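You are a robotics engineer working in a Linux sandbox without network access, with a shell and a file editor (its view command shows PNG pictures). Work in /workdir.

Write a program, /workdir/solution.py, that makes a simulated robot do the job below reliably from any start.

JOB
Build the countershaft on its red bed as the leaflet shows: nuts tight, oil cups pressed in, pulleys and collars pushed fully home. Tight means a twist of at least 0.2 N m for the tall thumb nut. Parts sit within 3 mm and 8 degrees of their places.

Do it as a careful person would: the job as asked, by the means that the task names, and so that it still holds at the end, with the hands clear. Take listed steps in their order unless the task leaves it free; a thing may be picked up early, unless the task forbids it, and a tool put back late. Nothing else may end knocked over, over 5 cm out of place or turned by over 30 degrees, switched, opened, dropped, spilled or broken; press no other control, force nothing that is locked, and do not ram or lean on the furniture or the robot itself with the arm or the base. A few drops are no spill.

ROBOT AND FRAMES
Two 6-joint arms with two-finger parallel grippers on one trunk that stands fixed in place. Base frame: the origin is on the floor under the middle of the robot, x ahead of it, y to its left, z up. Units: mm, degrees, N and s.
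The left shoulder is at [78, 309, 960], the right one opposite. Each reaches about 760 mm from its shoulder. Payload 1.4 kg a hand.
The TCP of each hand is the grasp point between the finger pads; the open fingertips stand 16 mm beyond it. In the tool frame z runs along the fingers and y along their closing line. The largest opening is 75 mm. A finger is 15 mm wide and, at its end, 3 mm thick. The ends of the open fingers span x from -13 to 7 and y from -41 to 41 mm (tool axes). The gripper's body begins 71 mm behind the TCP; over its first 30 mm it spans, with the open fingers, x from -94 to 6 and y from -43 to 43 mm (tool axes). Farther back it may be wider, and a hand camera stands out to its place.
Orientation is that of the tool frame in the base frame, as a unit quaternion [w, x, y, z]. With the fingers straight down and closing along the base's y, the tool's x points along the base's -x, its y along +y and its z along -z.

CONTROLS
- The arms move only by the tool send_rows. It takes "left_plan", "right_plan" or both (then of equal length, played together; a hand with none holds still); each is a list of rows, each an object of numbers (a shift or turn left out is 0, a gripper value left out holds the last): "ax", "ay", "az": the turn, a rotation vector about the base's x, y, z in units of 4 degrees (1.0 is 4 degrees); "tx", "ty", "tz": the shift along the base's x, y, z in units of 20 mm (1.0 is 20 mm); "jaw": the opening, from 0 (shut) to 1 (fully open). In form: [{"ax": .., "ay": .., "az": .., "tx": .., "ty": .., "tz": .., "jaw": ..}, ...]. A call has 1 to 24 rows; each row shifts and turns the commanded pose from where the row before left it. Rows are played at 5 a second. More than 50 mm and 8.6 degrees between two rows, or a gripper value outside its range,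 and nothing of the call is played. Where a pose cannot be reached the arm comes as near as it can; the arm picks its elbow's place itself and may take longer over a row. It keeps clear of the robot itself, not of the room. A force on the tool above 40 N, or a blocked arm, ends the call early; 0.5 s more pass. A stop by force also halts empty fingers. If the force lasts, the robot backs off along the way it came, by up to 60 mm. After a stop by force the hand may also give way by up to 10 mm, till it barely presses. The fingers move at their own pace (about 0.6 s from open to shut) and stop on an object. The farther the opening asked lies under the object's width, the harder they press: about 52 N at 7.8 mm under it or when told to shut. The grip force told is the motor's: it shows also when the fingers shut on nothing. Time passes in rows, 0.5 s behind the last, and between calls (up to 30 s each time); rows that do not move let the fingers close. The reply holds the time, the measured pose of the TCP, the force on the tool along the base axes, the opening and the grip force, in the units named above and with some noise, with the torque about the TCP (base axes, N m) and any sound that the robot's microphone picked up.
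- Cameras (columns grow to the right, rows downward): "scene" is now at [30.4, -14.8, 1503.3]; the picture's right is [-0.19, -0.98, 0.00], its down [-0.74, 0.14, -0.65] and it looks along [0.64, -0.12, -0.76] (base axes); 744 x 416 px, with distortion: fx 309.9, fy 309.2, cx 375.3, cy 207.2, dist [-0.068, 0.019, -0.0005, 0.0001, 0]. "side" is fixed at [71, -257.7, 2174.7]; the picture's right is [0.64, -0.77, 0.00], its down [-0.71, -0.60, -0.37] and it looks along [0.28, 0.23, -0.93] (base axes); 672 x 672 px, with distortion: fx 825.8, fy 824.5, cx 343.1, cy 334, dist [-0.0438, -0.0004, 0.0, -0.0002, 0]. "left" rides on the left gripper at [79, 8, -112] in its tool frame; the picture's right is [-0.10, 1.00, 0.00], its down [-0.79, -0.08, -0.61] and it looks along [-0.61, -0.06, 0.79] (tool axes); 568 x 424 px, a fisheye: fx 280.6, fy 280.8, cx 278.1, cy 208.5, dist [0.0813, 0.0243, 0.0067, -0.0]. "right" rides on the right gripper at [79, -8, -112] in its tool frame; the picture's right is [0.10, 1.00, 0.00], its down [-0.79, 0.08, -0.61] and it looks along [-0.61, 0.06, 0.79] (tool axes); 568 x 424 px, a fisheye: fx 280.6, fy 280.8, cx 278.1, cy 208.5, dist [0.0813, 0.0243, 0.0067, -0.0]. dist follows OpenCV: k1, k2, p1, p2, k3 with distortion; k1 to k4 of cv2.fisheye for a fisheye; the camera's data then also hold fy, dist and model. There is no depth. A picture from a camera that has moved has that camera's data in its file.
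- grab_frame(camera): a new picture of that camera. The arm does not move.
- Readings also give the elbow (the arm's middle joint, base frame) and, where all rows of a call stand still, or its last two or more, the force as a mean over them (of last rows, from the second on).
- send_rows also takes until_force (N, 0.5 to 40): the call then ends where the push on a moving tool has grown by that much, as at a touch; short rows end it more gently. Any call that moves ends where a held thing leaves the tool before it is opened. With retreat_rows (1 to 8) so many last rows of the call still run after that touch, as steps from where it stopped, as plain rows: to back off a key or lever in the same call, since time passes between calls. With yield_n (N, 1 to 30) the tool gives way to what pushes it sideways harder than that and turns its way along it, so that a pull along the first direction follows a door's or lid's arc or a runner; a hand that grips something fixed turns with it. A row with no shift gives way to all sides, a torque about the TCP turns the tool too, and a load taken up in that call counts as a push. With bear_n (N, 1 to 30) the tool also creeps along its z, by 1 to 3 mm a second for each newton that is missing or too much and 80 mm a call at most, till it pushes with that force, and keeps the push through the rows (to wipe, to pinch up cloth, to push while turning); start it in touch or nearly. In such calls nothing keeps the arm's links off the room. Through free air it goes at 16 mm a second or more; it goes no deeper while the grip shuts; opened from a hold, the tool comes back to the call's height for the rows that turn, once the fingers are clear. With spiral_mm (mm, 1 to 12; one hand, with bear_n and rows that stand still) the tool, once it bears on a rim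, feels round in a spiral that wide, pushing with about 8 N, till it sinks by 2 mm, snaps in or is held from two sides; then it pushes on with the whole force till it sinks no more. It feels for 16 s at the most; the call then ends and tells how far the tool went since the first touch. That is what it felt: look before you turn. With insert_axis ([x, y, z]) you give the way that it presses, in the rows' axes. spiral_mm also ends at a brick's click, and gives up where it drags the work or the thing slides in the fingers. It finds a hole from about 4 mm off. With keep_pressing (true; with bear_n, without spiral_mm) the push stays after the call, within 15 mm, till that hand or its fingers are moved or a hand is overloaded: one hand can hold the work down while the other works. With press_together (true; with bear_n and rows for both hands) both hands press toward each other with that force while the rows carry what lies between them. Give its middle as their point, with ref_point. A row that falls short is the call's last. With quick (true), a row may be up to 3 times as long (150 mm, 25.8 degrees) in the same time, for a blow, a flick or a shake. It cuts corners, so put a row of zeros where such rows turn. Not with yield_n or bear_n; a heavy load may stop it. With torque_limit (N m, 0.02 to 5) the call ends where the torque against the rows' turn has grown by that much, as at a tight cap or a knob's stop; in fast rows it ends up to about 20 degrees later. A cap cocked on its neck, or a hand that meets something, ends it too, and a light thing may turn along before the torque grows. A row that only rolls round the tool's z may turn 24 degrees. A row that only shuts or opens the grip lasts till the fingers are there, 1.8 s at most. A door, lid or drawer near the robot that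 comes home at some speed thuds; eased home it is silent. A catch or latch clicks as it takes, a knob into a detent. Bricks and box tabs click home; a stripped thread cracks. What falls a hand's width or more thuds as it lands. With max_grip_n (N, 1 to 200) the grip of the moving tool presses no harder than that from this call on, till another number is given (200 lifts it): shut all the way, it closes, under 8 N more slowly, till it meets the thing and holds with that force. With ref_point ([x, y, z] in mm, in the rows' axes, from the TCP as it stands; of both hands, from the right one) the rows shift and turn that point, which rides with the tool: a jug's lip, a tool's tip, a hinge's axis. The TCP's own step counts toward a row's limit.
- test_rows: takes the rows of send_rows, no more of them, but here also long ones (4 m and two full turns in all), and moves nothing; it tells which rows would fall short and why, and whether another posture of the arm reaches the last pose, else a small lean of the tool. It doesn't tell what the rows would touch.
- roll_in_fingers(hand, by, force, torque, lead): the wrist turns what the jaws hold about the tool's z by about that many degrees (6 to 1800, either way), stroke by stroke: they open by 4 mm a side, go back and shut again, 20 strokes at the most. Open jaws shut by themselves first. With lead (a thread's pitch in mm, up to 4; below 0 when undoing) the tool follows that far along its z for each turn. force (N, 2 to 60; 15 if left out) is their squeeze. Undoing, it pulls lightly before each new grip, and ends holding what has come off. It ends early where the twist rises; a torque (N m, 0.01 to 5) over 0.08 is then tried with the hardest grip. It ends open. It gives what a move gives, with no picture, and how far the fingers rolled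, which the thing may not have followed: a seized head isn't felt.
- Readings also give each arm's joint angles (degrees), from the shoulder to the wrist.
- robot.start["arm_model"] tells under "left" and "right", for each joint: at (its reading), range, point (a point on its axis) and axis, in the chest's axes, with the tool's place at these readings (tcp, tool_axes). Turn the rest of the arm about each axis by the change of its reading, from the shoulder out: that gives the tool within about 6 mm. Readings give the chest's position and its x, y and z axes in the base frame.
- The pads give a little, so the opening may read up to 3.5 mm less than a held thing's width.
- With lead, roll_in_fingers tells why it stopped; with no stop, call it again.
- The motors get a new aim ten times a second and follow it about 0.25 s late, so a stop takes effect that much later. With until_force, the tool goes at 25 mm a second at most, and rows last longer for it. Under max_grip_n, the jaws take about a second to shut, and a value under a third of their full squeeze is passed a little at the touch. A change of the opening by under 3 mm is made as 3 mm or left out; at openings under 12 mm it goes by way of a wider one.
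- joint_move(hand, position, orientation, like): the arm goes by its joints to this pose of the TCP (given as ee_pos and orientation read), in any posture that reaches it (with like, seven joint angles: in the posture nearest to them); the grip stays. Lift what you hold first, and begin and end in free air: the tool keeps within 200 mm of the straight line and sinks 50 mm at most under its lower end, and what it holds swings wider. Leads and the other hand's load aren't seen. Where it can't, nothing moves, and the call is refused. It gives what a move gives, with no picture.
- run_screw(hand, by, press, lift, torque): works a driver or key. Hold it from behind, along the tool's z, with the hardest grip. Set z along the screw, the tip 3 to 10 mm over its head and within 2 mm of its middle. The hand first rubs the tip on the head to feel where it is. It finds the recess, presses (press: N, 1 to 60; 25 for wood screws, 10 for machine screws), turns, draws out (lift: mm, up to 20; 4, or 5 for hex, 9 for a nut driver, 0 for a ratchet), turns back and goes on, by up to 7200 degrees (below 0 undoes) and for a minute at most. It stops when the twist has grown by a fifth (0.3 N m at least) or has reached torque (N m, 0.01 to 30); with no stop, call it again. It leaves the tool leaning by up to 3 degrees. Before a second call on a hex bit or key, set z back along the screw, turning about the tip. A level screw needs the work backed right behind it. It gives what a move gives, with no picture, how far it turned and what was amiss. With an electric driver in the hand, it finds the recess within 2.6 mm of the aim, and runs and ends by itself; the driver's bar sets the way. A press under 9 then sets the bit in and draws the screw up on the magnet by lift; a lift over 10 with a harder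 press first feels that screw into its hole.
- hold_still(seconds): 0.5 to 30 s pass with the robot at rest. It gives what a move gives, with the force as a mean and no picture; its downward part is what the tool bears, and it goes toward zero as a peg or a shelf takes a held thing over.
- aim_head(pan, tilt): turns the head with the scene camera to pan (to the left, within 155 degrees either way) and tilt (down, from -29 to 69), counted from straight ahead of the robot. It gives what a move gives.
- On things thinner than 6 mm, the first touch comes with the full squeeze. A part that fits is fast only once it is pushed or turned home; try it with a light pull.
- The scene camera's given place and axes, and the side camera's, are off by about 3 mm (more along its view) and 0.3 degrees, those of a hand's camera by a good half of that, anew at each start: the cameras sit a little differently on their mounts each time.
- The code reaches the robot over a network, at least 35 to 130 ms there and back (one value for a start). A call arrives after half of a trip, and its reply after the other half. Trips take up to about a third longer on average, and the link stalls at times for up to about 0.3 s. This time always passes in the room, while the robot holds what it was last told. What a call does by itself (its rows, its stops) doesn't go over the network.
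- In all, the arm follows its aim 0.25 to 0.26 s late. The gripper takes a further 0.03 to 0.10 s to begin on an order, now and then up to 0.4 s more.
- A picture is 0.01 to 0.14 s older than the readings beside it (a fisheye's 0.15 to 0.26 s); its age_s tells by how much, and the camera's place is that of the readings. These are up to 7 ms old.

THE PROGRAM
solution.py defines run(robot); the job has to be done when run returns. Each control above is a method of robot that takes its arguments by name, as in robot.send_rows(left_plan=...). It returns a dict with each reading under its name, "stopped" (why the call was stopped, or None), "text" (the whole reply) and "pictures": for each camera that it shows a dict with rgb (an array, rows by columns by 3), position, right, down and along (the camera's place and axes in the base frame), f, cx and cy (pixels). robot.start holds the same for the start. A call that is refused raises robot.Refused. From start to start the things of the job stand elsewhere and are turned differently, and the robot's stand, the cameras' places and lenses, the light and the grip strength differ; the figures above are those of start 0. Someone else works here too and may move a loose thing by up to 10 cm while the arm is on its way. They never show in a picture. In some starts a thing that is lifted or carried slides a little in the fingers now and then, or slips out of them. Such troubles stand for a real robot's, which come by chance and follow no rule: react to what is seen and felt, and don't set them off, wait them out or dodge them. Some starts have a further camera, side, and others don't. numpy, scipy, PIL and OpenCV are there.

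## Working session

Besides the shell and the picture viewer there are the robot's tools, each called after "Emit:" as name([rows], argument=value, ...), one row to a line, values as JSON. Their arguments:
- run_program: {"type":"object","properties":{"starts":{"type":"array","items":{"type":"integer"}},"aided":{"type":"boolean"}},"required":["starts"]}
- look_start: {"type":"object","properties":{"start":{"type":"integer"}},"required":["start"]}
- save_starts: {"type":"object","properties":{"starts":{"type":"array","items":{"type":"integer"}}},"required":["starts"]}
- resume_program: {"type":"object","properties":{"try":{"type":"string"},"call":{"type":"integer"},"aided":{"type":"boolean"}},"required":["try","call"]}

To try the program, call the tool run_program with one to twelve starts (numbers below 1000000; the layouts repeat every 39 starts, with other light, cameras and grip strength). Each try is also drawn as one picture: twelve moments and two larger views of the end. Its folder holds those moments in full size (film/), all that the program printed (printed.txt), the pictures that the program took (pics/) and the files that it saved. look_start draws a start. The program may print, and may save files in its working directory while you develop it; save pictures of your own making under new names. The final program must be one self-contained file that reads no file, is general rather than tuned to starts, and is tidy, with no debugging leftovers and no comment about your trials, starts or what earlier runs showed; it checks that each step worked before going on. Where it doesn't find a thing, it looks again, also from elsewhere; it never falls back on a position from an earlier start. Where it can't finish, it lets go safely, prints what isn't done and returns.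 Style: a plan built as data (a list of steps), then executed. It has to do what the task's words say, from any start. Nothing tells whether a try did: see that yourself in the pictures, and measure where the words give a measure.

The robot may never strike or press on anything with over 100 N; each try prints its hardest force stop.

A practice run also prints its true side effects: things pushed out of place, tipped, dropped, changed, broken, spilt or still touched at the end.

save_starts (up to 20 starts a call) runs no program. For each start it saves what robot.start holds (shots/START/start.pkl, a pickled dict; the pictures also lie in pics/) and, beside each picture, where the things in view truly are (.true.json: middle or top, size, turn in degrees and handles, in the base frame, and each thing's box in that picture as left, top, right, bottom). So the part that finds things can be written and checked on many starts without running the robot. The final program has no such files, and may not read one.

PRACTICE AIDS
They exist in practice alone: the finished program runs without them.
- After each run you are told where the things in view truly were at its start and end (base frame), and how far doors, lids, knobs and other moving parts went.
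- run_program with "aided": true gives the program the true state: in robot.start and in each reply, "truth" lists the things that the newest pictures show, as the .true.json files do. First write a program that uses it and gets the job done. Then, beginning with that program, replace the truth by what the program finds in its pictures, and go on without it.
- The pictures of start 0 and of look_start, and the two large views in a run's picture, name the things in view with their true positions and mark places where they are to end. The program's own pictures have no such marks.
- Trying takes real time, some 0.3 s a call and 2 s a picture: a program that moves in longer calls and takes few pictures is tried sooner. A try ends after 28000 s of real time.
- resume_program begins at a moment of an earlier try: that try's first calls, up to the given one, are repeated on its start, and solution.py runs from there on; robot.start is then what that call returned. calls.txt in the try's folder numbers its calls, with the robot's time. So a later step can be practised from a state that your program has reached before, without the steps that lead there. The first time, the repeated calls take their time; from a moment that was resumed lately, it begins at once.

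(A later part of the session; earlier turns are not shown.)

```bash
cd /workdir && ls && wc -l src/*.py dev.py xc.py x8.py && cat mk.sh && cat x8.py && cat xc.py && cat dev.py
```

```text
__pycache__
ba.py
ba0.pkl
ba1.pkl
ba2.pkl
ba2.py
beds.npy
crop.py
dev.py
explib.py
fing.py
geo.py
hold
kin.py
lib.py
mk.sh
models.py
mont.py
off.py
pics
plancheck.py
r9.npy
rr.sh
runs
shots
solution.py
src
src_v1
src_v2
start0
t.py
t2.py
t3.py
v
vw.py
x1.py
x2.py
x3.py
x4.py
x5.py
x6.py
x7.py
x8.py
x9.py
xc.py
  177 src/a_math.py
  189 src/b_shapes.py
  254 src/c_vision.py
  228 src/d_arm.py
   79 src/e_kinds.py
  192 src/f_world.py
  113 src/g_routes.py
  263 src/h_moves.py
  230 src/i_steps.py
  114 src/j_plan.py
   77 dev.py
   17 xc.py
    1 x8.py
 1934 total
#!/bin/bash
cd /workdir; cat src/[a-x]_*.py dev.py xc.py $1 > solution.py; python3 -m py_compile solution.py
def run(robot): go(setup(robot))
def resync(b):
    for a in b.arms.values(): a.note(b.robot.start); a.jump(a.chain.at(a.q+a.lag.mean(0)))
def report(b):
    r=truths(b.robot.grab_frame(camera='scene'))
    bed=[x for x in r if 'bed' in x['name']]
    if bed:
        B=inv(shift(*bed[0]['centre'][:2],740)@turn(z=bed[0]['yaw']+90))
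        for x in r: print('  T',x['name'],apply(B,x['centre']).round(1),x['yaw']-bed[0]['yaw'],x['tilt'])
def go(b,first=0,last=None):
    for k,step in list(enumerate(PLAN))[first:last]:
        if not persist(b,step.name,lambda attempt: perform(b,step,attempt)): _print('GAVE UP',step.name); break
        checkpoint(b,'s%d'%k)
    persist(b,'clear',lambda attempt: leave(b)); report(b); _print('end: real',round(time.time()-T0),'cpu',round(time.process_time()),'calls',b.robot.n,'pics',b.robot.pics)
def setup(robot):
    b=Bench(Counted(robot))
    if not persist(b,'stock',lambda attempt: take_stock(b)): return
    print('missing',missing(b)); checkpoint(b,'stock'); return b


# ------------- DEV ONLY
import pickle, time
TILT = False; T0 = time.time()
np.set_printoptions(precision=2, suppress=True, linewidth=200)
_print = print; _log = open('log.txt', 'w', buffering=1)
def print(*a): _print(*a, file=_log)
class Counted:
    def __init__(s, robot, n=0): s.r, s.start, s.Refused, s.n, s.pics = robot, robot.start, robot.Refused, n, 0
    def __getattr__(s, k):
        def call(**kw):
            s.n += 1; r = getattr(s.r, k)(**kw); s.last = r
            odd = [l for l in r['text'].split('\n') if l and not l.startswith(('left_', 'right_', 'chest', 'head', 'clock', 'left joints', 'right joints', 'truth'))]
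            if odd and k != 'grab_frame': print('   !', k, [l[:300] for l in odd])
            s.truth = r.get('truth', None) or s.__dict__.get('truth'); s.clock = r.get('clock', s.__dict__.get('clock'))
            return r
        return call
def overlay(picture, things, name):
    im = cv2.resize(picture.rgb[:290 if picture.fisheye else None, :, ::-1].astype(np.uint8), None, fx=3, fy=3, interpolation=cv2.INTER_CUBIC)
    solids = [picture.solid(t) for t in things]
    for k, (s, M) in enumerate(solids):
        if norm(apply(M, s.centre)) - s.radius > 330: continue
        p = picture.outline(s, M, [o for o in solids[:k] + solids[k + 1:] if norm(o[1][:3, 3] - M[:3, 3]) < o[0].radius + s.radius + 30], 4)[0]
        if len(p):
            for u, v in picture.project(p): cv2.circle(im, (int((u + .5) * 48 - 8), int((v + .5) * 48 - 8)), 10, (255, 255, 0), -1, cv2.LINE_AA, 4)
    cv2.imwrite(name, im[::-1, ::-1], [cv2.IMWRITE_JPEG_QUALITY, 85])
def truths(r):
    tr = r.get('truth') or []; return tr['things'] if isinstance(tr, dict) else tr
_glance, _check = Bench.glance, Bench.check_grip
def glance(self, arm):
    T0 = arm.tool
    pre = dict(things=[(t.kind, t.T, t.slack, t.pivot) for t in self.things], held=arm.held and (arm.held.kind, arm.grip), tool=arm.tool, mount=arm.mount, q=arm.q, order=arm.order, pull=arm.pull, opening=arm.opening, hand=arm.hand, load=arm.load, call=self.robot.n + 1, reply={k: v for k, v in arm.reply.items() if k not in ('pictures', 'truth', 'text')})
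    picture, bare = _glance(self, arm); self.robot.pics += 1
    shot = dict(self.robot.last['pictures'][arm.hand]); shot['rgb'] = cv2.imencode('.png', shot['rgb'])[1]; tr = truths(self.robot.last)
    pickle.dump(dict(pre, shot=shot, after=arm.tool, match=picture.match, truth=tr), open(f'l{self.robot.pics}.pkl', 'wb'))
    print(f'  look {self.robot.pics} c{self.robot.n} {arm.hand[0]} m{picture.match:.2f} d', gap(T0, arm.tool).round(1), 'p %.1f' % arm.pull[0])
    if TILT and tr: print('      tilts', [(round(x['centre'][1]), round(x['centre'][2]), x['tilt']) for x in tr if 'shell' in x['name'] and x['centre'][2] > 785])
    if not arm.held: overlay(picture, self.things, f'o{self.robot.pics}.jpg')
    return picture, bare
def check_grip(self, arm, picture, slack):
    g0 = arm.carried; _check(self, arm, picture, slack); tr = truths(self.robot.last); t = arm.held; o = ''
    if tr:
        bed = [x for x in tr if 'bed' in x['name']]; off = np.array(bed[0]['centre']) - self.placed['bed'].middle if bed else self.__dict__.get('off', 0); self.off = off
        x = min(tr, key=lambda x: norm(x['centre'] - t.middle - off)); o = 'true-est', (x['centre'] - t.middle - off).round(1), x['tilt']
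    print('    held %.2f' % t.match, gap(g0, arm.carried).round(1), *o)
    overlay(picture, self.things + [t], f'o{self.robot.pics}.jpg')
Bench.glance, Bench.check_grip = glance, check_grip
def dev_trouble(b, name, e):
    _print('TROUBLE', name, 'c', b.robot.n, 'look', b.robot.pics, str(e)[:90]); checkpoint(b, 't%d' % b.robot.n)
def checkpoint(b, name):
    r = b.robot; st = {k: v for k, v in b.__dict__.items() if k != 'robot'}
    def plain(o, memo):
        if isinstance(o, (Thing, Arm, Chain)):
            if id(o) not in memo:
                memo[id(o)] = d = {'__c': type(o).__name__}
                d.update({k: plain(v, memo) for k, v in o.__dict__.items() if k not in ('robot', 'shape', 'reply')})
            return memo[id(o)]
        if isinstance(o, dict): return {k: plain(v, memo) for k, v in o.items()}
        if type(o) in (list, tuple): return type(o)(plain(v, memo) for v in o)
        return o
    pickle.dump((r.n, r.pics, plain(st, {})), open(name + '.ck', 'wb')); print('CHECKPOINT', name, 'call', r.n, 'clock', r.clock, 'real', round(time.time() - T0))
def restore(robot, path):
    n, pics, st = pickle.load(open(path, 'rb')); r = Counted(robot, n); r.pics = pics; memo = {}
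    def back(o):
        if isinstance(o, dict) and '__c' in o:
            if id(o) not in memo:
                memo[id(o)] = x = object.__new__(globals()[o['__c']])
                x.__dict__.update({k: back(v) for k, v in o.items() if k != '__c'})
                if o['__c'] == 'Thing': x.shape = SHAPES[x.kind]
                if o['__c'] == 'Arm': x.robot = r
            return memo[id(o)]
        if isinstance(o, dict): return {k: back(v) for k, v in o.items()}
        if isinstance(o, (list, tuple)): return type(o)(back(v) for v in o)
        return o
    b = object.__new__(Bench); b.__dict__.update(back(st)); b.robot = r
    return b
```

```bash
cd /workdir && cat src/a_math.py src/b_shapes.py src/c_vision.py
```

```text
"""Builds the countershaft on its bed.

Lengths are in mm, angles in degrees, forces in N. A pose is a 4 x 4 matrix. In the frame of the
bed and of every part, y runs along the shaft and z points up.
"""
import collections
import copy
import functools
import itertools

import cv2
import numpy as np
from scipy import ndimage
from scipy.spatial.transform import Rotation

SIDES = {'left': 1, 'right': -1}
UP = np.array([0., 0, 1])
NEVER = -np.inf


class Trouble(Exception):
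    """A step did not come out as it should."""


# ---------------------------------------------------------------- poses

def pose(place=(0, 0, 0), axes=None):
    T = np.eye(4)
    T[:3, 3] = place
    if axes is not None:
        T[:3, :3] = axes
    return T


def shift(x=0., y=0., z=0.):
    return pose((x, y, z))


def turn(x=0., y=0., z=0.):
    return pose(axes=cv2.Rodrigues(np.radians([x, y, z]).astype(float))[0])


def twist(six):
    return shift(*six[:3]) @ turn(*six[3:])


def untwist(T):
    return np.r_[T[:3, 3], Rotation.from_matrix(T[:3, :3]).as_rotvec(degrees=True)]


def inv(T):
    return pose(-T[:3, :3].T @ T[:3, 3], T[:3, :3].T)


def apply(T, points):
    return np.asarray(points, float) @ T[..., :3, :3].swapaxes(-1, -2) + (T[:, None, :3, 3] if T.ndim > 2 else T[:3, 3])


def gap(A, B):
    """The shift and turn from pose A to pose B, along the base's axes."""
    return np.r_[B[:3, 3] - A[:3, 3], untwist(B @ inv(A))[3:]]


def moved(T, six):
    return pose(T[:3, 3] + six[:3], turn(*six[3:])[:3, :3] @ T[:3, :3])


def heading(T):
    return np.degrees(np.arctan2(-T[0, 1], T[1, 1]))


def aim(tilt, yaw=0., roll=0.):
    """Tool axes: the fingers lean by tilt from straight down toward the direction yaw."""
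    return turn(z=yaw) @ turn(y=180 - tilt) @ turn(z=roll)


def norm(v):
    return np.linalg.norm(v, axis=-1)


def unit(v):
    return v / (norm(v)[..., None] + 1e-12)


def grid(*values):
    """Every combination of the values, one to a row."""
    return np.stack(np.meshgrid(*values, indexing='ij'), -1).reshape(-1, len(values)).astype(float)


def angle_between(A, B):
    return np.degrees(np.arccos(np.clip(((A * B)[..., :3, :3].sum((-1, -2)) - 1) / 2, -1, 1)))


class Chain:
    """The joints of one arm."""
    JOINTS = [0, 1, 3, 4, 5, 6]

    def __init__(self, start, hand):
        model = start['arm_model'][hand]
        chest = pose(start['chest position'], np.transpose(start['chest axes']))
        self.rest, self.limits, axes, points = (
            np.array(model[key], float)[self.JOINTS] for key in ('at', 'range', 'axis', 'point'))
        self.axes = unit(axes @ chest[:3, :3].T)
        self.points = apply(chest, points)
        self.tool = chest @ pose(model['tcp'], Rotation.from_matrix(np.transpose(model['tool_axes'])).as_matrix())

    def bent(self, flaws):
        """This chain with its joints' zeros, its base's place and turn, and its tool's place off by flaws."""
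        other, base = copy.copy(self), shift(*self.points[0]) @ twist(flaws[6:12]) @ shift(*-self.points[0])
        other.rest, other.tool = self.rest - flaws[:6], base @ self.tool @ shift(*flaws[12:])
        other.axes, other.points = self.axes @ base[:3, :3].T, apply(base, self.points)
        return other

    def rates(self, q):
        """The tool's shift and turn for a unit of each flaw."""
        T, J = self.forward(q)
        base = np.eye(6)
        base[:3, 3:] = np.radians(np.cross(np.eye(3), T[:3, 3] - self.points[0])).T
        return np.hstack([J, base, np.eye(6, 3) @ T[:3, :3]])

    def forward(self, q):
        """The tool's pose, and its shift and turn for a degree of each joint."""
        T, axes, points = np.eye(4), np.empty((6, 3)), np.empty((6, 3))
        for k in range(6):
            axes[k], points[k] = T[:3, :3] @ self.axes[k], apply(T, self.points[k])
            R = cv2.Rodrigues(self.axes[k] * np.radians(q[k] - self.rest[k]))[0]
            T = T @ pose(self.points[k] - R @ self.points[k], R)
        T = T @ self.tool
        return T, np.vstack([np.radians(np.cross(axes, T[:3, 3] - points)).T, axes.T])

    def at(self, q):
        return self.forward(q)[0]

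    def angles(self, goals):
        """Joint angles for an array of poses, to about a degree. Out of reach, the elbow's is 0."""
        mirror = np.where([1, 0, 0, 0, 1, 1], -np.sign(self.axes[0, 2]), 1)
        down, side, _, _, fore, roll = self.axes * mirror[:, None]
        base = inv(pose(self.points[0], np.c_[np.cross(down, side), side, -down]))
        wrist = self.points[5] + roll * ((self.points[4] - self.points[5]) @ roll)
        shoulder, *links = np.diff(apply(base, [*self.points[:4], wrist]) @ [1, 0, 1j])
        before, after = np.c_[fore, side, np.cross(fore, side)], np.c_[fore, np.cross(roll, fore), roll]
        change = base @ goals.reshape(-1, 4, 4) @ inv(self.tool)
        x, y, z = (change @ [*wrist, 1]).T[:3]
        yaw = np.arctan2(y, x)
        R = (base[:3, :3] @ before).T @ Rotation.from_euler('z', -yaw[:, None]).as_matrix() @ change[:, :3, :3] @ after
        pitch, swing = np.arctan2(R[:, 0, 2], R[:, 2, 2]), np.arcsin(side @ roll) - np.arcsin(R[:, 1, 2].clip(-1, 1))
        span = np.hypot(x, y) + 1j * z - links[2] * np.exp(-1j * pitch) - shoulder
        upper, lower, far = abs(links[0]), abs(links[1]), np.abs(span)
        arm = upper * span / far * np.exp(1j * np.arccos(((upper ** 2 + far ** 2 - lower ** 2) / (2 * upper * far)).clip(-1, 1)))
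        first, second = np.angle(links[0] / arm), np.angle(links[1] / (span - arm))
        turns = [-yaw, first, second - first, pitch - second, swing, np.arctan2(R[:, 1, 0], R[:, 1, 1])]
        q = self.rest + mirror * np.degrees(turns).T
        middle = self.limits.mean(1)
        return ((q - middle + 180) % 360 - 180 + middle).reshape(*goals.shape[:-2], 6)

    def solve(self, goal, q=None):
        """Exact joint angles for a pose, or None."""
        q = self.angles(goal) if q is None else np.array(q, float)
        for _ in range(40):
            T, J = self.forward(q)
            miss = gap(T, goal)
            if np.abs(miss).max() < .005:
                return q
            step = np.linalg.solve(J.T @ J + .002 * np.eye(6), J.T @ miss)
            q += step * min(1, 20 / np.abs(step).max())
            q[2] = max(q[2], 2)
        return None

    def room(self, q):
        """How far the nearest joint is from its end."""
        return np.minimum(q - self.limits[:, 0], self.limits[:, 1] - q).min(-1)

    def ease(self, goals):
        """How well poses are reached: 0 if with room to spare, less if barely, NEVER if not."""
        q = self.angles(goals)
        spare = np.minimum(self.room(q) - 14, (q[..., 2] - 50) * .4)
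        return np.where(spare > -10, np.minimum(spare, 0) / 3, NEVER)


# ---------------------------------------------------------------- shapes of the parts

def arc(r, start, end, count, centre=(0, 0)):
    a = np.radians(np.linspace(start, end, count))
    return np.c_[r * np.cos(a), r * np.sin(a)] + centre


def circle(r, centre=(0, 0)):
    return arc(r * 1.0015, 0, 360, 41, centre)[:-1]


class Slab:
    """An outline with holes, drawn out along y or z. Shading counts by `matt` for its edges."""

    def __init__(self, axis, low, high, outline, holes=(), top=None, rims=(True, True), matt=1.):
        self.order = [0, 1, 2] if axis == 'z' else [0, 2, 1]
        self.low, self.high, self.rims, self.matt = low, high, rims, matt
        self.loops, corners, inner = [], [], []
        for k, lower in enumerate([outline, *holes]):
            lower = np.asarray(lower, float)
            upper = lower if top is None or k else top
            after = np.roll(lower, -1, 0)
            if ((lower[:, 0] * after[:, 1] - lower[:, 1] * after[:, 0]).sum() > 0) != (k == 0):
                lower, upper = lower[::-1], upper[::-1]
            self.loops.append(lower)
            corners.append(np.c_[np.vstack([lower, upper]), np.repeat([low, high], len(lower))][:, self.order])
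            mid = (lower + upper) / 2 if high - low > 2.5 else min(lower, upper, key=lambda a: np.ptp(a[:, 0]))
            out = unit(np.roll(mid, -1, 0) - mid)[:, ::-1] * [1, -1]
            both = out + np.roll(out, 1, 0)
            inner.append(mid - .15 * both / np.maximum((both * out).sum(1), .3)[:, None])
        self.corners = np.vstack(corners)
        self.starts = np.vstack(inner)
        self.sides = np.vstack([np.roll(loop, -1, 0) - loop for loop in inner])
        self.box = np.r_[self.starts.min(0), low + .12], np.r_[self.starts.max(0), high - .12]

    def faces(self, T):
        """The corners of those outer faces that are not upright at the pose T."""
        lower, upper = apply(T, self.corners[:2 * len(self.loops[0])]).reshape(2, -1, 3)
        lean = abs(T[2, self.order.index(2)])
        sides = np.stack([lower, upper, np.roll(upper, -1, 0), np.roll(lower, -1, 0)], 1)
        return [lower, upper] * int(lean > .2) + list(sides) * int(lean < .98)

    def hides(self, eye, points):
        eye = eye[self.order]
        rays = points[:, self.order] - eye
        rays[np.abs(rays) < 1e-9] = 1e-9
        a, b = (self.box[0] - eye) / rays, (self.box[1] - eye) / rays
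        enter, leave = np.maximum(np.minimum(a, b), 0), np.minimum(np.maximum(a, b), 1)
        hidden = enter.max(1) < leave.min(1)
        if hidden.any():
            ray, w, side = rays[hidden], self.starts - eye[:2], self.sides
            cross = ray[:, :1] * side[:, 1] - ray[:, 1:2] * side[:, 0] + 1e-12
            t = (w[:, 0] * side[:, 1] - w[:, 1] * side[:, 0]) / cross
            u = (w[:, 0] * ray[:, 1:2] - w[:, 1] * ray[:, :1]) / cross
            hit = (u >= 0) & (u < 1) & (t > enter[hidden, 2:])
            hidden[hidden] = (hit & (t < leave[hidden, 2:])).any(1) | (hit.sum(1) % 2 == 1)
        return hidden


class Shape:
    """A solid made of slabs, with the edges that a camera would see."""

    def __init__(self, slabs):
        self.slabs = slabs
        self.corners = np.vstack([s.corners for s in slabs])
        self.matt = np.concatenate([np.full(len(s.corners), s.matt) for s in slabs])
        sharp, smooth, first = [], [], 0
        for slab in slabs:
            for k, loop in enumerate(slab.loops):
                n = len(loop)
                here = first + np.arange(n)
                after, before = np.roll(here, -1), np.roll(here, 1)
                along = unit(np.roll(loop, -1, 0) - loop)
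                soft = (along * np.roll(along, 1, 0)).sum(1) > .95
                for end, level in enumerate((slab.low, slab.high)):
                    goes_on = k and any(len(s.loops) > 1 and (s.high, s.low)[end] == level for s in slabs)
                    if slab.rims[end] and not goes_on:
                        sharp += zip(here + end * n, after + end * n)
                sharp += zip(here[~soft], here[~soft] + n)
                if k == 0:
                    smooth += zip(here[soft], here[soft] + n, before[soft], after[soft])
                first += 2 * n
        once = {tuple(np.round((self.corners[a] + self.corners[b]) * 10)): (a, b) for a, b in sharp}
        self.sharp = np.array(list(once.values()))
        self.smooth = np.array(smooth, int).reshape(-1, 4)
        self.centre = (self.corners.min(0) + self.corners.max(0)) / 2
        self.radius = norm(self.corners - self.centre).max()

    def edges(self, eye):
        a, b, before, after = (self.corners[self.smooth[:, k]] for k in range(4))
        across = np.cross(b - a, eye - a)
        grazed = ((before - a) * across).sum(1) * ((after - a) * across).sum(1) > 0
        return np.vstack([self.sharp, self.smooth[grazed, :2]])

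    def hides(self, eye, points):
        rays = points - eye
        t = np.clip(rays @ (self.centre - eye) / (rays * rays).sum(1), 0, 1)
        near = norm(eye + t[:, None] * rays - self.centre) < self.radius
        if near.any():
            near[near] = np.any([slab.hides(eye, points[near]) for slab in self.slabs], 0)
        return near

    def field(self):
        """The corner of a grid of 1 mm round the solid, and the distance to the solid in each cell."""
        low = np.floor(self.corners.min(0)) - 16
        empty = np.ones(np.ptp(self.corners, axis=0).astype(int) + 34, bool)
        for slab in self.slabs:
            cells, corner = empty.transpose(slab.order), low[slab.order]
            cut = np.zeros(cells.shape[1::-1], np.uint8)
            cv2.fillPoly(cut, [np.round(loop - corner[:2]).astype(np.int32) for loop in slab.loops], 1)
            cells[cut.T > 0, round(slab.low - corner[2]):round(slab.high - corner[2]) + 1] = False
        return low, ndimage.distance_transform_edt(empty).astype(np.float32)

    def distance(self, points):
        low, cells = self.field
        index = np.clip(points - low + .5, 0, np.array(cells.shape) - 1).astype(int)
        return cells[index[..., 0], index[..., 1], index[..., 2]]


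def block(x0, x1, y0, y1, top):
    return Slab('z', 0, top, [(x0, y0), (x1, y0), (x1, y1), (x0, y1)])


def lathe(axis, profile, bore=None, centre=(0, 0), **looks):
    holes = [circle(bore, centre)] if bore else []
    return [Slab(axis, h0, h1, circle(r0, centre), holes, circle(r1, centre), **looks)
            for (h0, r0), (h1, r1) in zip(profile, profile[1:]) if h1 > h0]


def wheel(half_profile, bore=None, **looks):
    return lathe('y', [(-h, r) for h, r in half_profile[::-1]] + half_profile, bore, **looks)


BENCH = 740.
PEDESTAL, AXIS, STUD, STUD_TOP = 55., 66., 30., 92.
EAR, CAP_TOP, NUT_TOP, CUP_TOP = 12., 26., 29.1, 31.
SHOULDER, SHAFT_END = 73.4, 124.


def bed_slabs():
    side = np.vstack([[(-45.9, 15.5), (45.9, 15.5), (41.25, 65.9)], arc(14.2, 0, -180, 17, (0, 65.9)), [(-41.25, 65.9)]])
    slabs = [block(-54.4, 54.4, -84.7, 84.7, 15.5)]
    for y in (-PEDESTAL, PEDESTAL):
        slabs.append(Slab('y', y - 13.95, y + 13.95, side))
        for x in (-STUD, STUD):
            slabs += lathe('z', [(AXIS, 3.7), (91.2, 3.7)], centre=(x, y), rims=(True, False), matt=.12)
            slabs += lathe('z', [(91.2, 3), (91.9, 3)], centre=(x, y), rims=(False, True))
    return slabs


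def cap_slabs():
    right = [(41, 0), (41, EAR), (20.5, EAR), (13.25, 25.9)]
    side = np.vstack([right, [(-x, z) for x, z in right[::-1]], arc(14.4, 180, 0, 17)])
    holes = [(-STUD, EAR, 4.4), (STUD, EAR, 4.4), (0, 25.9, 3.15)]
    return [Slab('y', -13.95, 13.95, side)] + [
        Slab('z', z - .01, z, circle(r, (x, 0)), rims=(False, True)) for x, z, r in holes]


def shell_slabs():
    def half(outer, inner):
        return np.vstack([arc(outer, 0, -180, 19), arc(inner, -180, 0, 19)])
    return [Slab('y', -17.4, -14.55, half(17.5, 10.2), rims=(True, False)),
            Slab('y', -14.55, 14.55, half(13.9, 10.2), rims=(False, False), matt=.5),
            Slab('y', 14.55, 17.4, half(17.5, 10.2), rims=(False, True))] + [
        Slab('y', y - .005, y + .005, half(17.5, 13.9), rims=(True, False)) for y in (-14.55, 14.55)]


SHAPES = {kind: Shape(slabs) for kind, slabs in {
    'bed': bed_slabs(),
    'cap': cap_slabs(),
    'shell': shell_slabs(),
    'shaft': wheel([(36.35, 12), (36.35, 9.85), (73.3, 9.85), (73.3, 7.85), (123, 7.85)], matt=.15),
    'nut': lathe('z', [(0, 7.2), (17.1, 7.2), (17.1, 12.3), (NUT_TOP, 12.3)], 4.3),
    'oil cup': lathe('z', [(0, 3), (10, 3), (10, 5.5), (13.2, 5.5), (13.2, 7.9), (28, 7.9), (28, 8.45), (30.6, 8.45)], matt=.3),
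    'spacer': wheel([(4.7, 12.95)], 8.1),
    'collar': wheel([(6, 15.2)], 8.2),
    'vee pulley': wheel([(3.15, 19.25), (6.45, 28.75), (9.75, 28.75)], 8.3),
    'flanged pulley': wheel([(12.2, 21.7), (12.2, 26.65), (14.7, 26.65)], 10),
    'blocks': [block(6 * a, 14 * a, -10, 10, 11) for a in (-1, 1)],
    'peg': lathe('z', [(0, 3.5), (8, 3.5)]),
    'socket': lathe('z', [(0, 8), (8, 8)]),
    'chocks': [block(-15, 15, -9, 9, 4)],
    'tray': [block(-139.65, 139.65, -104.55, 104.55, 11.5)],
    'rest': [block(-29.6, 29.6, -99.55, 99.55, 11.4)] + [
        block(4.6 * a, 15.8 * a, 50.3 * b, 62.9 * b, 26.6) for a in (-1, 1) for b in (-1, 1)],
}.items()}


# ---------------------------------------------------------------- fitting shapes to pictures

MATERIALS = {  # against the bench's top, in logarithms: red over green, green over blue, brightness; their spreads
    'green': ((.03, -.02, .03), (.07, .06, .35)),
    'wood': ((.39, .08, .05), (.05, .05, .35)),
    'red': ((.95, -.03, -.35), (.18, .08, .45)),
    'bronze': ((.62, .37, -.04), (.1, .13, .4)),
    'brass': ((.5, .64, -.2), (.09, .18, .35)),
    'black': ((.28, -.13, -.8), (.07, .08, .35)),
    'steel': ((.26, -.1, .15), (.06, .08, .35)),
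}


class Thing:
    """Something with a shape and a pose. `match` tells how well its edges agreed when it was refined."""

    def __init__(self, kind, T, slack=0, holder=None):
        self.kind, self.shape, self.T, self.holder = kind, SHAPES[kind], T, holder
        self.match, self.snapped = 0., False
        self.loosen(slack)

    def loosen(self, slack, frame=None):
        """Lets fits shift and turn the thing by about so much, along the axes of a frame or of the base."""
        self.slack = np.zeros(6) + slack
        self.pivot = inv(self.T) @ (pose(self.middle) if frame is None else frame)

    def after(self, change):
        """A copy that is shifted and turned along those axes."""
        other = copy.copy(self)
        other.T = self.T @ self.pivot @ twist(change) @ inv(self.pivot)
        return other

    @property
    def middle(self):
        return apply(self.T, self.shape.centre)


class Picture:
    GAMMA = 2.2

    def __init__(self, shot):
        self.rgb = shot['rgb'].astype(np.float32)
        self.T = pose(shot['position'], np.c_[shot['right'], shot['down'], shot['along']])
        self.focal = np.array([shot['f'], shot.get('fy', shot['f'])])
        self.middle = np.array([shot['cx'], shot['cy']])
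        self.dist = np.r_[shot.get('dist', []), np.zeros(5)][:5]
        self.fisheye = shot.get('model') == 'fisheye'
        self.light = cv2.GaussianBlur(128 * (self.rgb / 128) ** self.GAMMA, (0, 0), .6)
        self.free = np.zeros(self.rgb.shape[:2], bool)
        self.free[4:-4, 4:-4] = True
        self.maps, self.match = {}, 0.

    def project(self, points):
        k = self.dist
        if self.fisheye:
            r = norm(points[:, :2]) + 1e-9
            angle = np.minimum(np.arctan2(r, points[:, 2]), 1.4)
            flat = points[:, :2] * (angle * np.polyval([k[3], k[2], k[1], k[0], 1], angle ** 2) / r)[:, None]
        else:
            x, y = (points[:, :2] / np.maximum(points[:, 2:], 1)).T
            q = np.minimum(x * x + y * y, 3)
            gain = np.polyval([k[4], k[1], k[0], 1], q)
            flat = np.c_[x * gain + 2 * k[2] * x * y + k[3] * (q + 2 * x * x),
                         y * gain + 2 * k[3] * x * y + k[2] * (q + 2 * y * y)]
        return flat * self.focal + self.middle

    def cells(self, pixels):
        """Rows and columns of the nearest pixels."""
        return tuple(np.clip(pixels[..., k] + .5, 0, self.free.shape[1 - k] - 1).astype(int) for k in (1, 0))

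    def spots(self, points):
        return self.cells(self.project(apply(inv(self.T), points)))

    def solid(self, thing):
        return thing.shape, inv(self.T) @ thing.T

    def cover(self, clouds):
        """Marks the pixels within the hull of each cloud of points."""
        marks = np.zeros(self.free.shape, np.uint8)
        for points in clouds:
            if points[:, 2].min() > 5:
                cv2.fillConvexPoly(marks, cv2.convexHull(np.round(self.project(points)).astype(np.int32)), 1)
        return marks > 0

    def silhouette(self, things):
        return self.cover([apply(M, slab.corners) for shape, M in map(self.solid, things) for slab in shape.slabs])

    def without(self, marks):
        other = copy.copy(self)
        other.free = self.free & ~marks
        return other

    def stuff(self, material):
        """For each pixel, how likely it shows a material."""
        if material not in self.maps:
            looks = np.log(cv2.GaussianBlur(self.rgb, (0, 0), .8) + 8) @ [[1, 0, 1 / 3], [-1, 1, 1 / 3], [0, -1, 1 / 3]]
            top = self.spots(grid(range(400, 800, 6), range(-450, 500, 6), [BENCH]))
            top = looks[top][self.free[top]]
            looks -= np.median(top[top[:, 0] <= np.percentile(top[:, 0], 20)], 0)
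            odds = {name: (1 + (((looks - mean) / spread) ** 2).sum(2) / 6) ** -4.5 / np.prod(spread)
                    for name, (mean, spread) in MATERIALS.items()}
            total = sum(odds.values()) + 1
            self.maps.update({name: (o / total).astype(np.float32) for name, o in odds.items()})
        return self.maps[material]

    def edges(self, blur):
        """For eight directions, how clearly the colour steps that way."""
        if blur not in self.maps:
            gx, gy = (cv2.Sobel(self.light, cv2.CV_32F, k, 1 - k) / 8 for k in (1, 0))
            maps = np.array([((gx * np.cos(a) + gy * np.sin(a)) ** 2).sum(2) for a in np.arange(8) * np.pi / 8], np.float32)
            self.maps[blur] = np.array([cv2.GaussianBlur(m, (0, 0), blur) for m in (maps - maps.mean(0)) / (maps.mean(0) + 30)])
        return self.maps[blur]

    def across(self, points, tangents):
        """Pixels of edge points, the edge's normal there, and pixels for a mm of shift."""
        pixels = self.project(points)
        rate = np.stack([self.project(points + .01 * e) - pixels for e in np.eye(3)], 2) / .01
        return pixels, unit(np.einsum('nij,nj->ni', rate, tangents))[:, ::-1] * [-1, 1], rate

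    def scan(self, points, tangents, frame, changes, blur):
        """How well edge points lie on the picture's edges after each small shift and turn of a frame they ride on."""
        pixels, normals, rate = self.across(points, tangents)
        way = np.round(np.arctan2(normals[:, 1], normals[:, 0]) * 8 / np.pi).astype(int) % 8
        rates, scores = leverage(points, rate, frame).astype(np.float32), []
        for part in np.array_split(changes, 1 + len(changes) // 1000):
            cells = self.cells(pixels + np.tensordot(part.astype(np.float32), rates, (1, 2)))
            scores.append((self.edges(blur)[(way, *cells)] * self.free[cells]).sum(1))
        return np.concatenate(scores) / (len(points) + 10)

    def steps(self, pixels, normals, reach, matt):
        """The strongest steps of colour along each normal: their offsets and strengths."""
        offsets = np.arange(-np.ceil(reach) - 1, np.ceil(reach) + 1.01, .5)
        line = pixels[:, None] + offsets[:, None] * normals[:, None]
        profile = sum(cv2.remap(self.light, (line + s * normals[:, None, ::-1] * [-1, 1]).astype(np.float32), None,
                                cv2.INTER_LINEAR, borderMode=cv2.BORDER_REPLICATE) for s in (-1.2, 0, 1.2)) / 3
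        slope, level = profile[:, 2:] - profile[:, :-2], norm(profile).mean(1)[:, None] + 10
        step = np.hypot(norm(np.cross(slope, profile[:, 1:-1])) * 2 / level, norm(slope) * matt[:, None])
        step *= (200 / level) ** (1 - 1 / self.GAMMA)
        a, b, c = step[:, :-2], step[:, 1:-1], step[:, 2:]
        peak = np.where((b > a) & (b >= c), b, 0) ** 2
        at = offsets[2:-2] + .25 * np.clip((a - c) / np.minimum(a - 2 * b + c, -1e-6), -1, 1)
        best = np.argsort(-peak, 1)[:, :4]
        return np.take_along_axis(at, best, 1), np.take_along_axis(peak / (peak + 64), best, 1)

    def outline(self, shape, M, blockers=(), spacing=3.):
        """Points, tangents and mattness on the visible edges of a shape whose pose in the camera is M."""
        edges, corners = shape.edges(inv(M)[:3, 3]), apply(M, shape.corners)
        ends = self.project(corners)[edges]
        lengths = norm(ends[:, 1] - ends[:, 0]) * (corners[edges, 2].max(1) > 5) + 1e-9
        total = np.cumsum(lengths)
        at = np.arange(spacing / 2, total[-1], spacing)
        k = np.searchsorted(total, at)
        a, b = edges[k].T
        tangents = corners[b] - corners[a]
        points = corners[b] - tangents * ((total[k] - at) / lengths[k])[:, None]
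        matt = np.where(np.abs(a - b) > 1, shape.matt[a], np.maximum(shape.matt[a], .5))
        clear = self.free[self.cells(self.project(points))] & (points[:, 2] > 10)
        for other, N in [(shape, M), *blockers]:
            if clear.any():
                clear[clear] = ~other.hides(inv(N)[:3, 3], apply(inv(N), points[clear]))
        return points[clear], unit(tangents[clear]), matt[clear]


def leverage(points, rate, frame):
    """Pixels for each shift and turn of a frame that the points ride on."""
    arms = (points - frame[:3, 3])[:, None]
    return np.concatenate([rate @ frame[:3, :3], np.radians(np.cross(arms, rate)) @ frame[:3, :3]], 2)


def snap(rates, offsets, strengths, width, stiffness, drift):
    """The change that draws samples onto nearby steps of colour, against a prior, and how each matches."""
    change = np.zeros(rates.shape[1])
    for _ in range(6):
        miss = offsets - (rates @ change)[:, None]
        pull = strengths * np.exp(-.5 * (miss / width) ** 2)
        weight = pull.sum(1) + .15
        normal = (rates.T * (1 - .15 / weight)) @ rates + np.diag(stiffness)
        change += np.linalg.solve(normal, rates.T @ ((pull * miss).sum(1) / weight) - stiffness * (change + drift))
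    return change, pull.max(1)


def fit(picture, things, blockers, slack, widths=(3, 2, 1.3, .9, .7)):
    """Moves the camera and the things, each within its slack, till the edges agree; tells how well they do."""
    stiffness = 1 / np.maximum(np.concatenate([slack] + [t.slack for t in things]), 1e-3) ** 2
    drift = np.zeros(len(stiffness))
    for stage, width in enumerate(widths):
        solids = [picture.solid(t) for t in things]
        if stage % 2 == 0:
            drawn = solids
            outlines = [picture.outline(*s, [*solids[:k], *solids[k + 1:], *blockers]) for k, s in enumerate(solids)]
            owner = np.repeat(np.arange(len(things)), [len(o[0]) for o in outlines])
            if not len(owner):
                return 0.
        points = np.vstack([apply(M @ inv(N), o[0]) for (_, M), (_, N), o in zip(solids, drawn, outlines)])
        pixels, normals, rate = picture.across(points, np.vstack([o[1] for o in outlines]))
        rate, rates = normals[:, None] @ rate, np.zeros((len(owner), len(things) + 1, 6))
        rates[:, 0] = -leverage(points, rate, np.eye(4))[:, 0]
        for k, thing in enumerate(things):
            rates[owner == k, k + 1] = leverage(points[owner == k], rate[owner == k], solids[k][1] @ thing.pivot)[:, 0]
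        steps = picture.steps(pixels, normals, 2.5 * width, np.concatenate([o[2] for o in outlines]))
        change, match = snap(rates.reshape(len(owner), -1), *steps, width, stiffness, drift)
        drift += change
        picture.T = picture.T @ twist(change[:6])
        for k, thing in enumerate(things):
            thing.T = thing.after(change[6 * k + 6:6 * k + 12]).T
    return match.sum() / (len(match) + 5)


def refine(thing, views, widths=(2, 1.3, .9, .7)):
    """A copy of a thing, moved within its slack till its edges agree with pictures, each with what blocks it there."""
    thing, drift = copy.copy(thing), np.zeros(6)
    for width in widths:
        samples = []
        for picture, blockers in views:
            shape, M = picture.solid(thing)
            points, tangents, matt = picture.outline(shape, M, blockers)
            if len(points):
                pixels, normals, rate = picture.across(points, tangents)
                samples.append((leverage(points, normals[:, None] @ rate, M @ thing.pivot)[:, 0],
                                *picture.steps(pixels, normals, 2.5 * width, matt)))
        if not samples:
            thing.match = 0.
            break
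        change, match = snap(*map(np.concatenate, zip(*samples)), width, 1 / np.maximum(thing.slack, 1e-3) ** 2, drift)
        thing, drift = thing.after(change), drift + change
        thing.match = match.sum() / (len(match) + 5)
    return thing


def seek(picture, guesses, changes, blockers, count=3, blur=1.3):
    """Tries each guess after each of the changes, and gives the best few, refined, the best first."""
    tries = []
    for guess in guesses:
        shape, M = picture.solid(guess)
        scores = picture.scan(*picture.outline(shape, M, blockers, 4)[:2], M @ guess.pivot, changes, blur)
        tries.append((scores.max(), guess.after(changes[scores.argmax()])))
    best = [refine(thing, [(picture, blockers)]) for _, thing in sorted(tries, key=lambda t: -t[0])[:count]]
    return sorted(best, key=lambda t: -t.match)


def register(picture, things):
    """Brings a camera pose that is far off near enough for fitting."""
    points, tangents, _ = map(np.concatenate, zip(*(picture.outline(*picture.solid(t), spacing=8) for t in things)))
    frozen, start, results = [Thing(t.kind, t.T) for t in things], picture.T, []
    changes = grid([0], [0], (-12, 0, 12), np.arange(-9, 9.1, .5), np.arange(-9, 9.1, .5), (-6, -3, 0, 3, 6))
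    scores = picture.scan(points, tangents, np.eye(4), changes, 2)
    for _ in range(3):
        best = changes[scores.argmax()]
        scores[norm((changes - best)[:, 3:5]) < 1.6] = -1
        picture.T = start @ inv(twist(best))
        results.append((fit(picture, frozen, [], (15, 15, 15, 4, 4, 4), (5, 4, 3, 2)), picture.T))
    picture.T = max(results, key=lambda r: r[0])[1]
```

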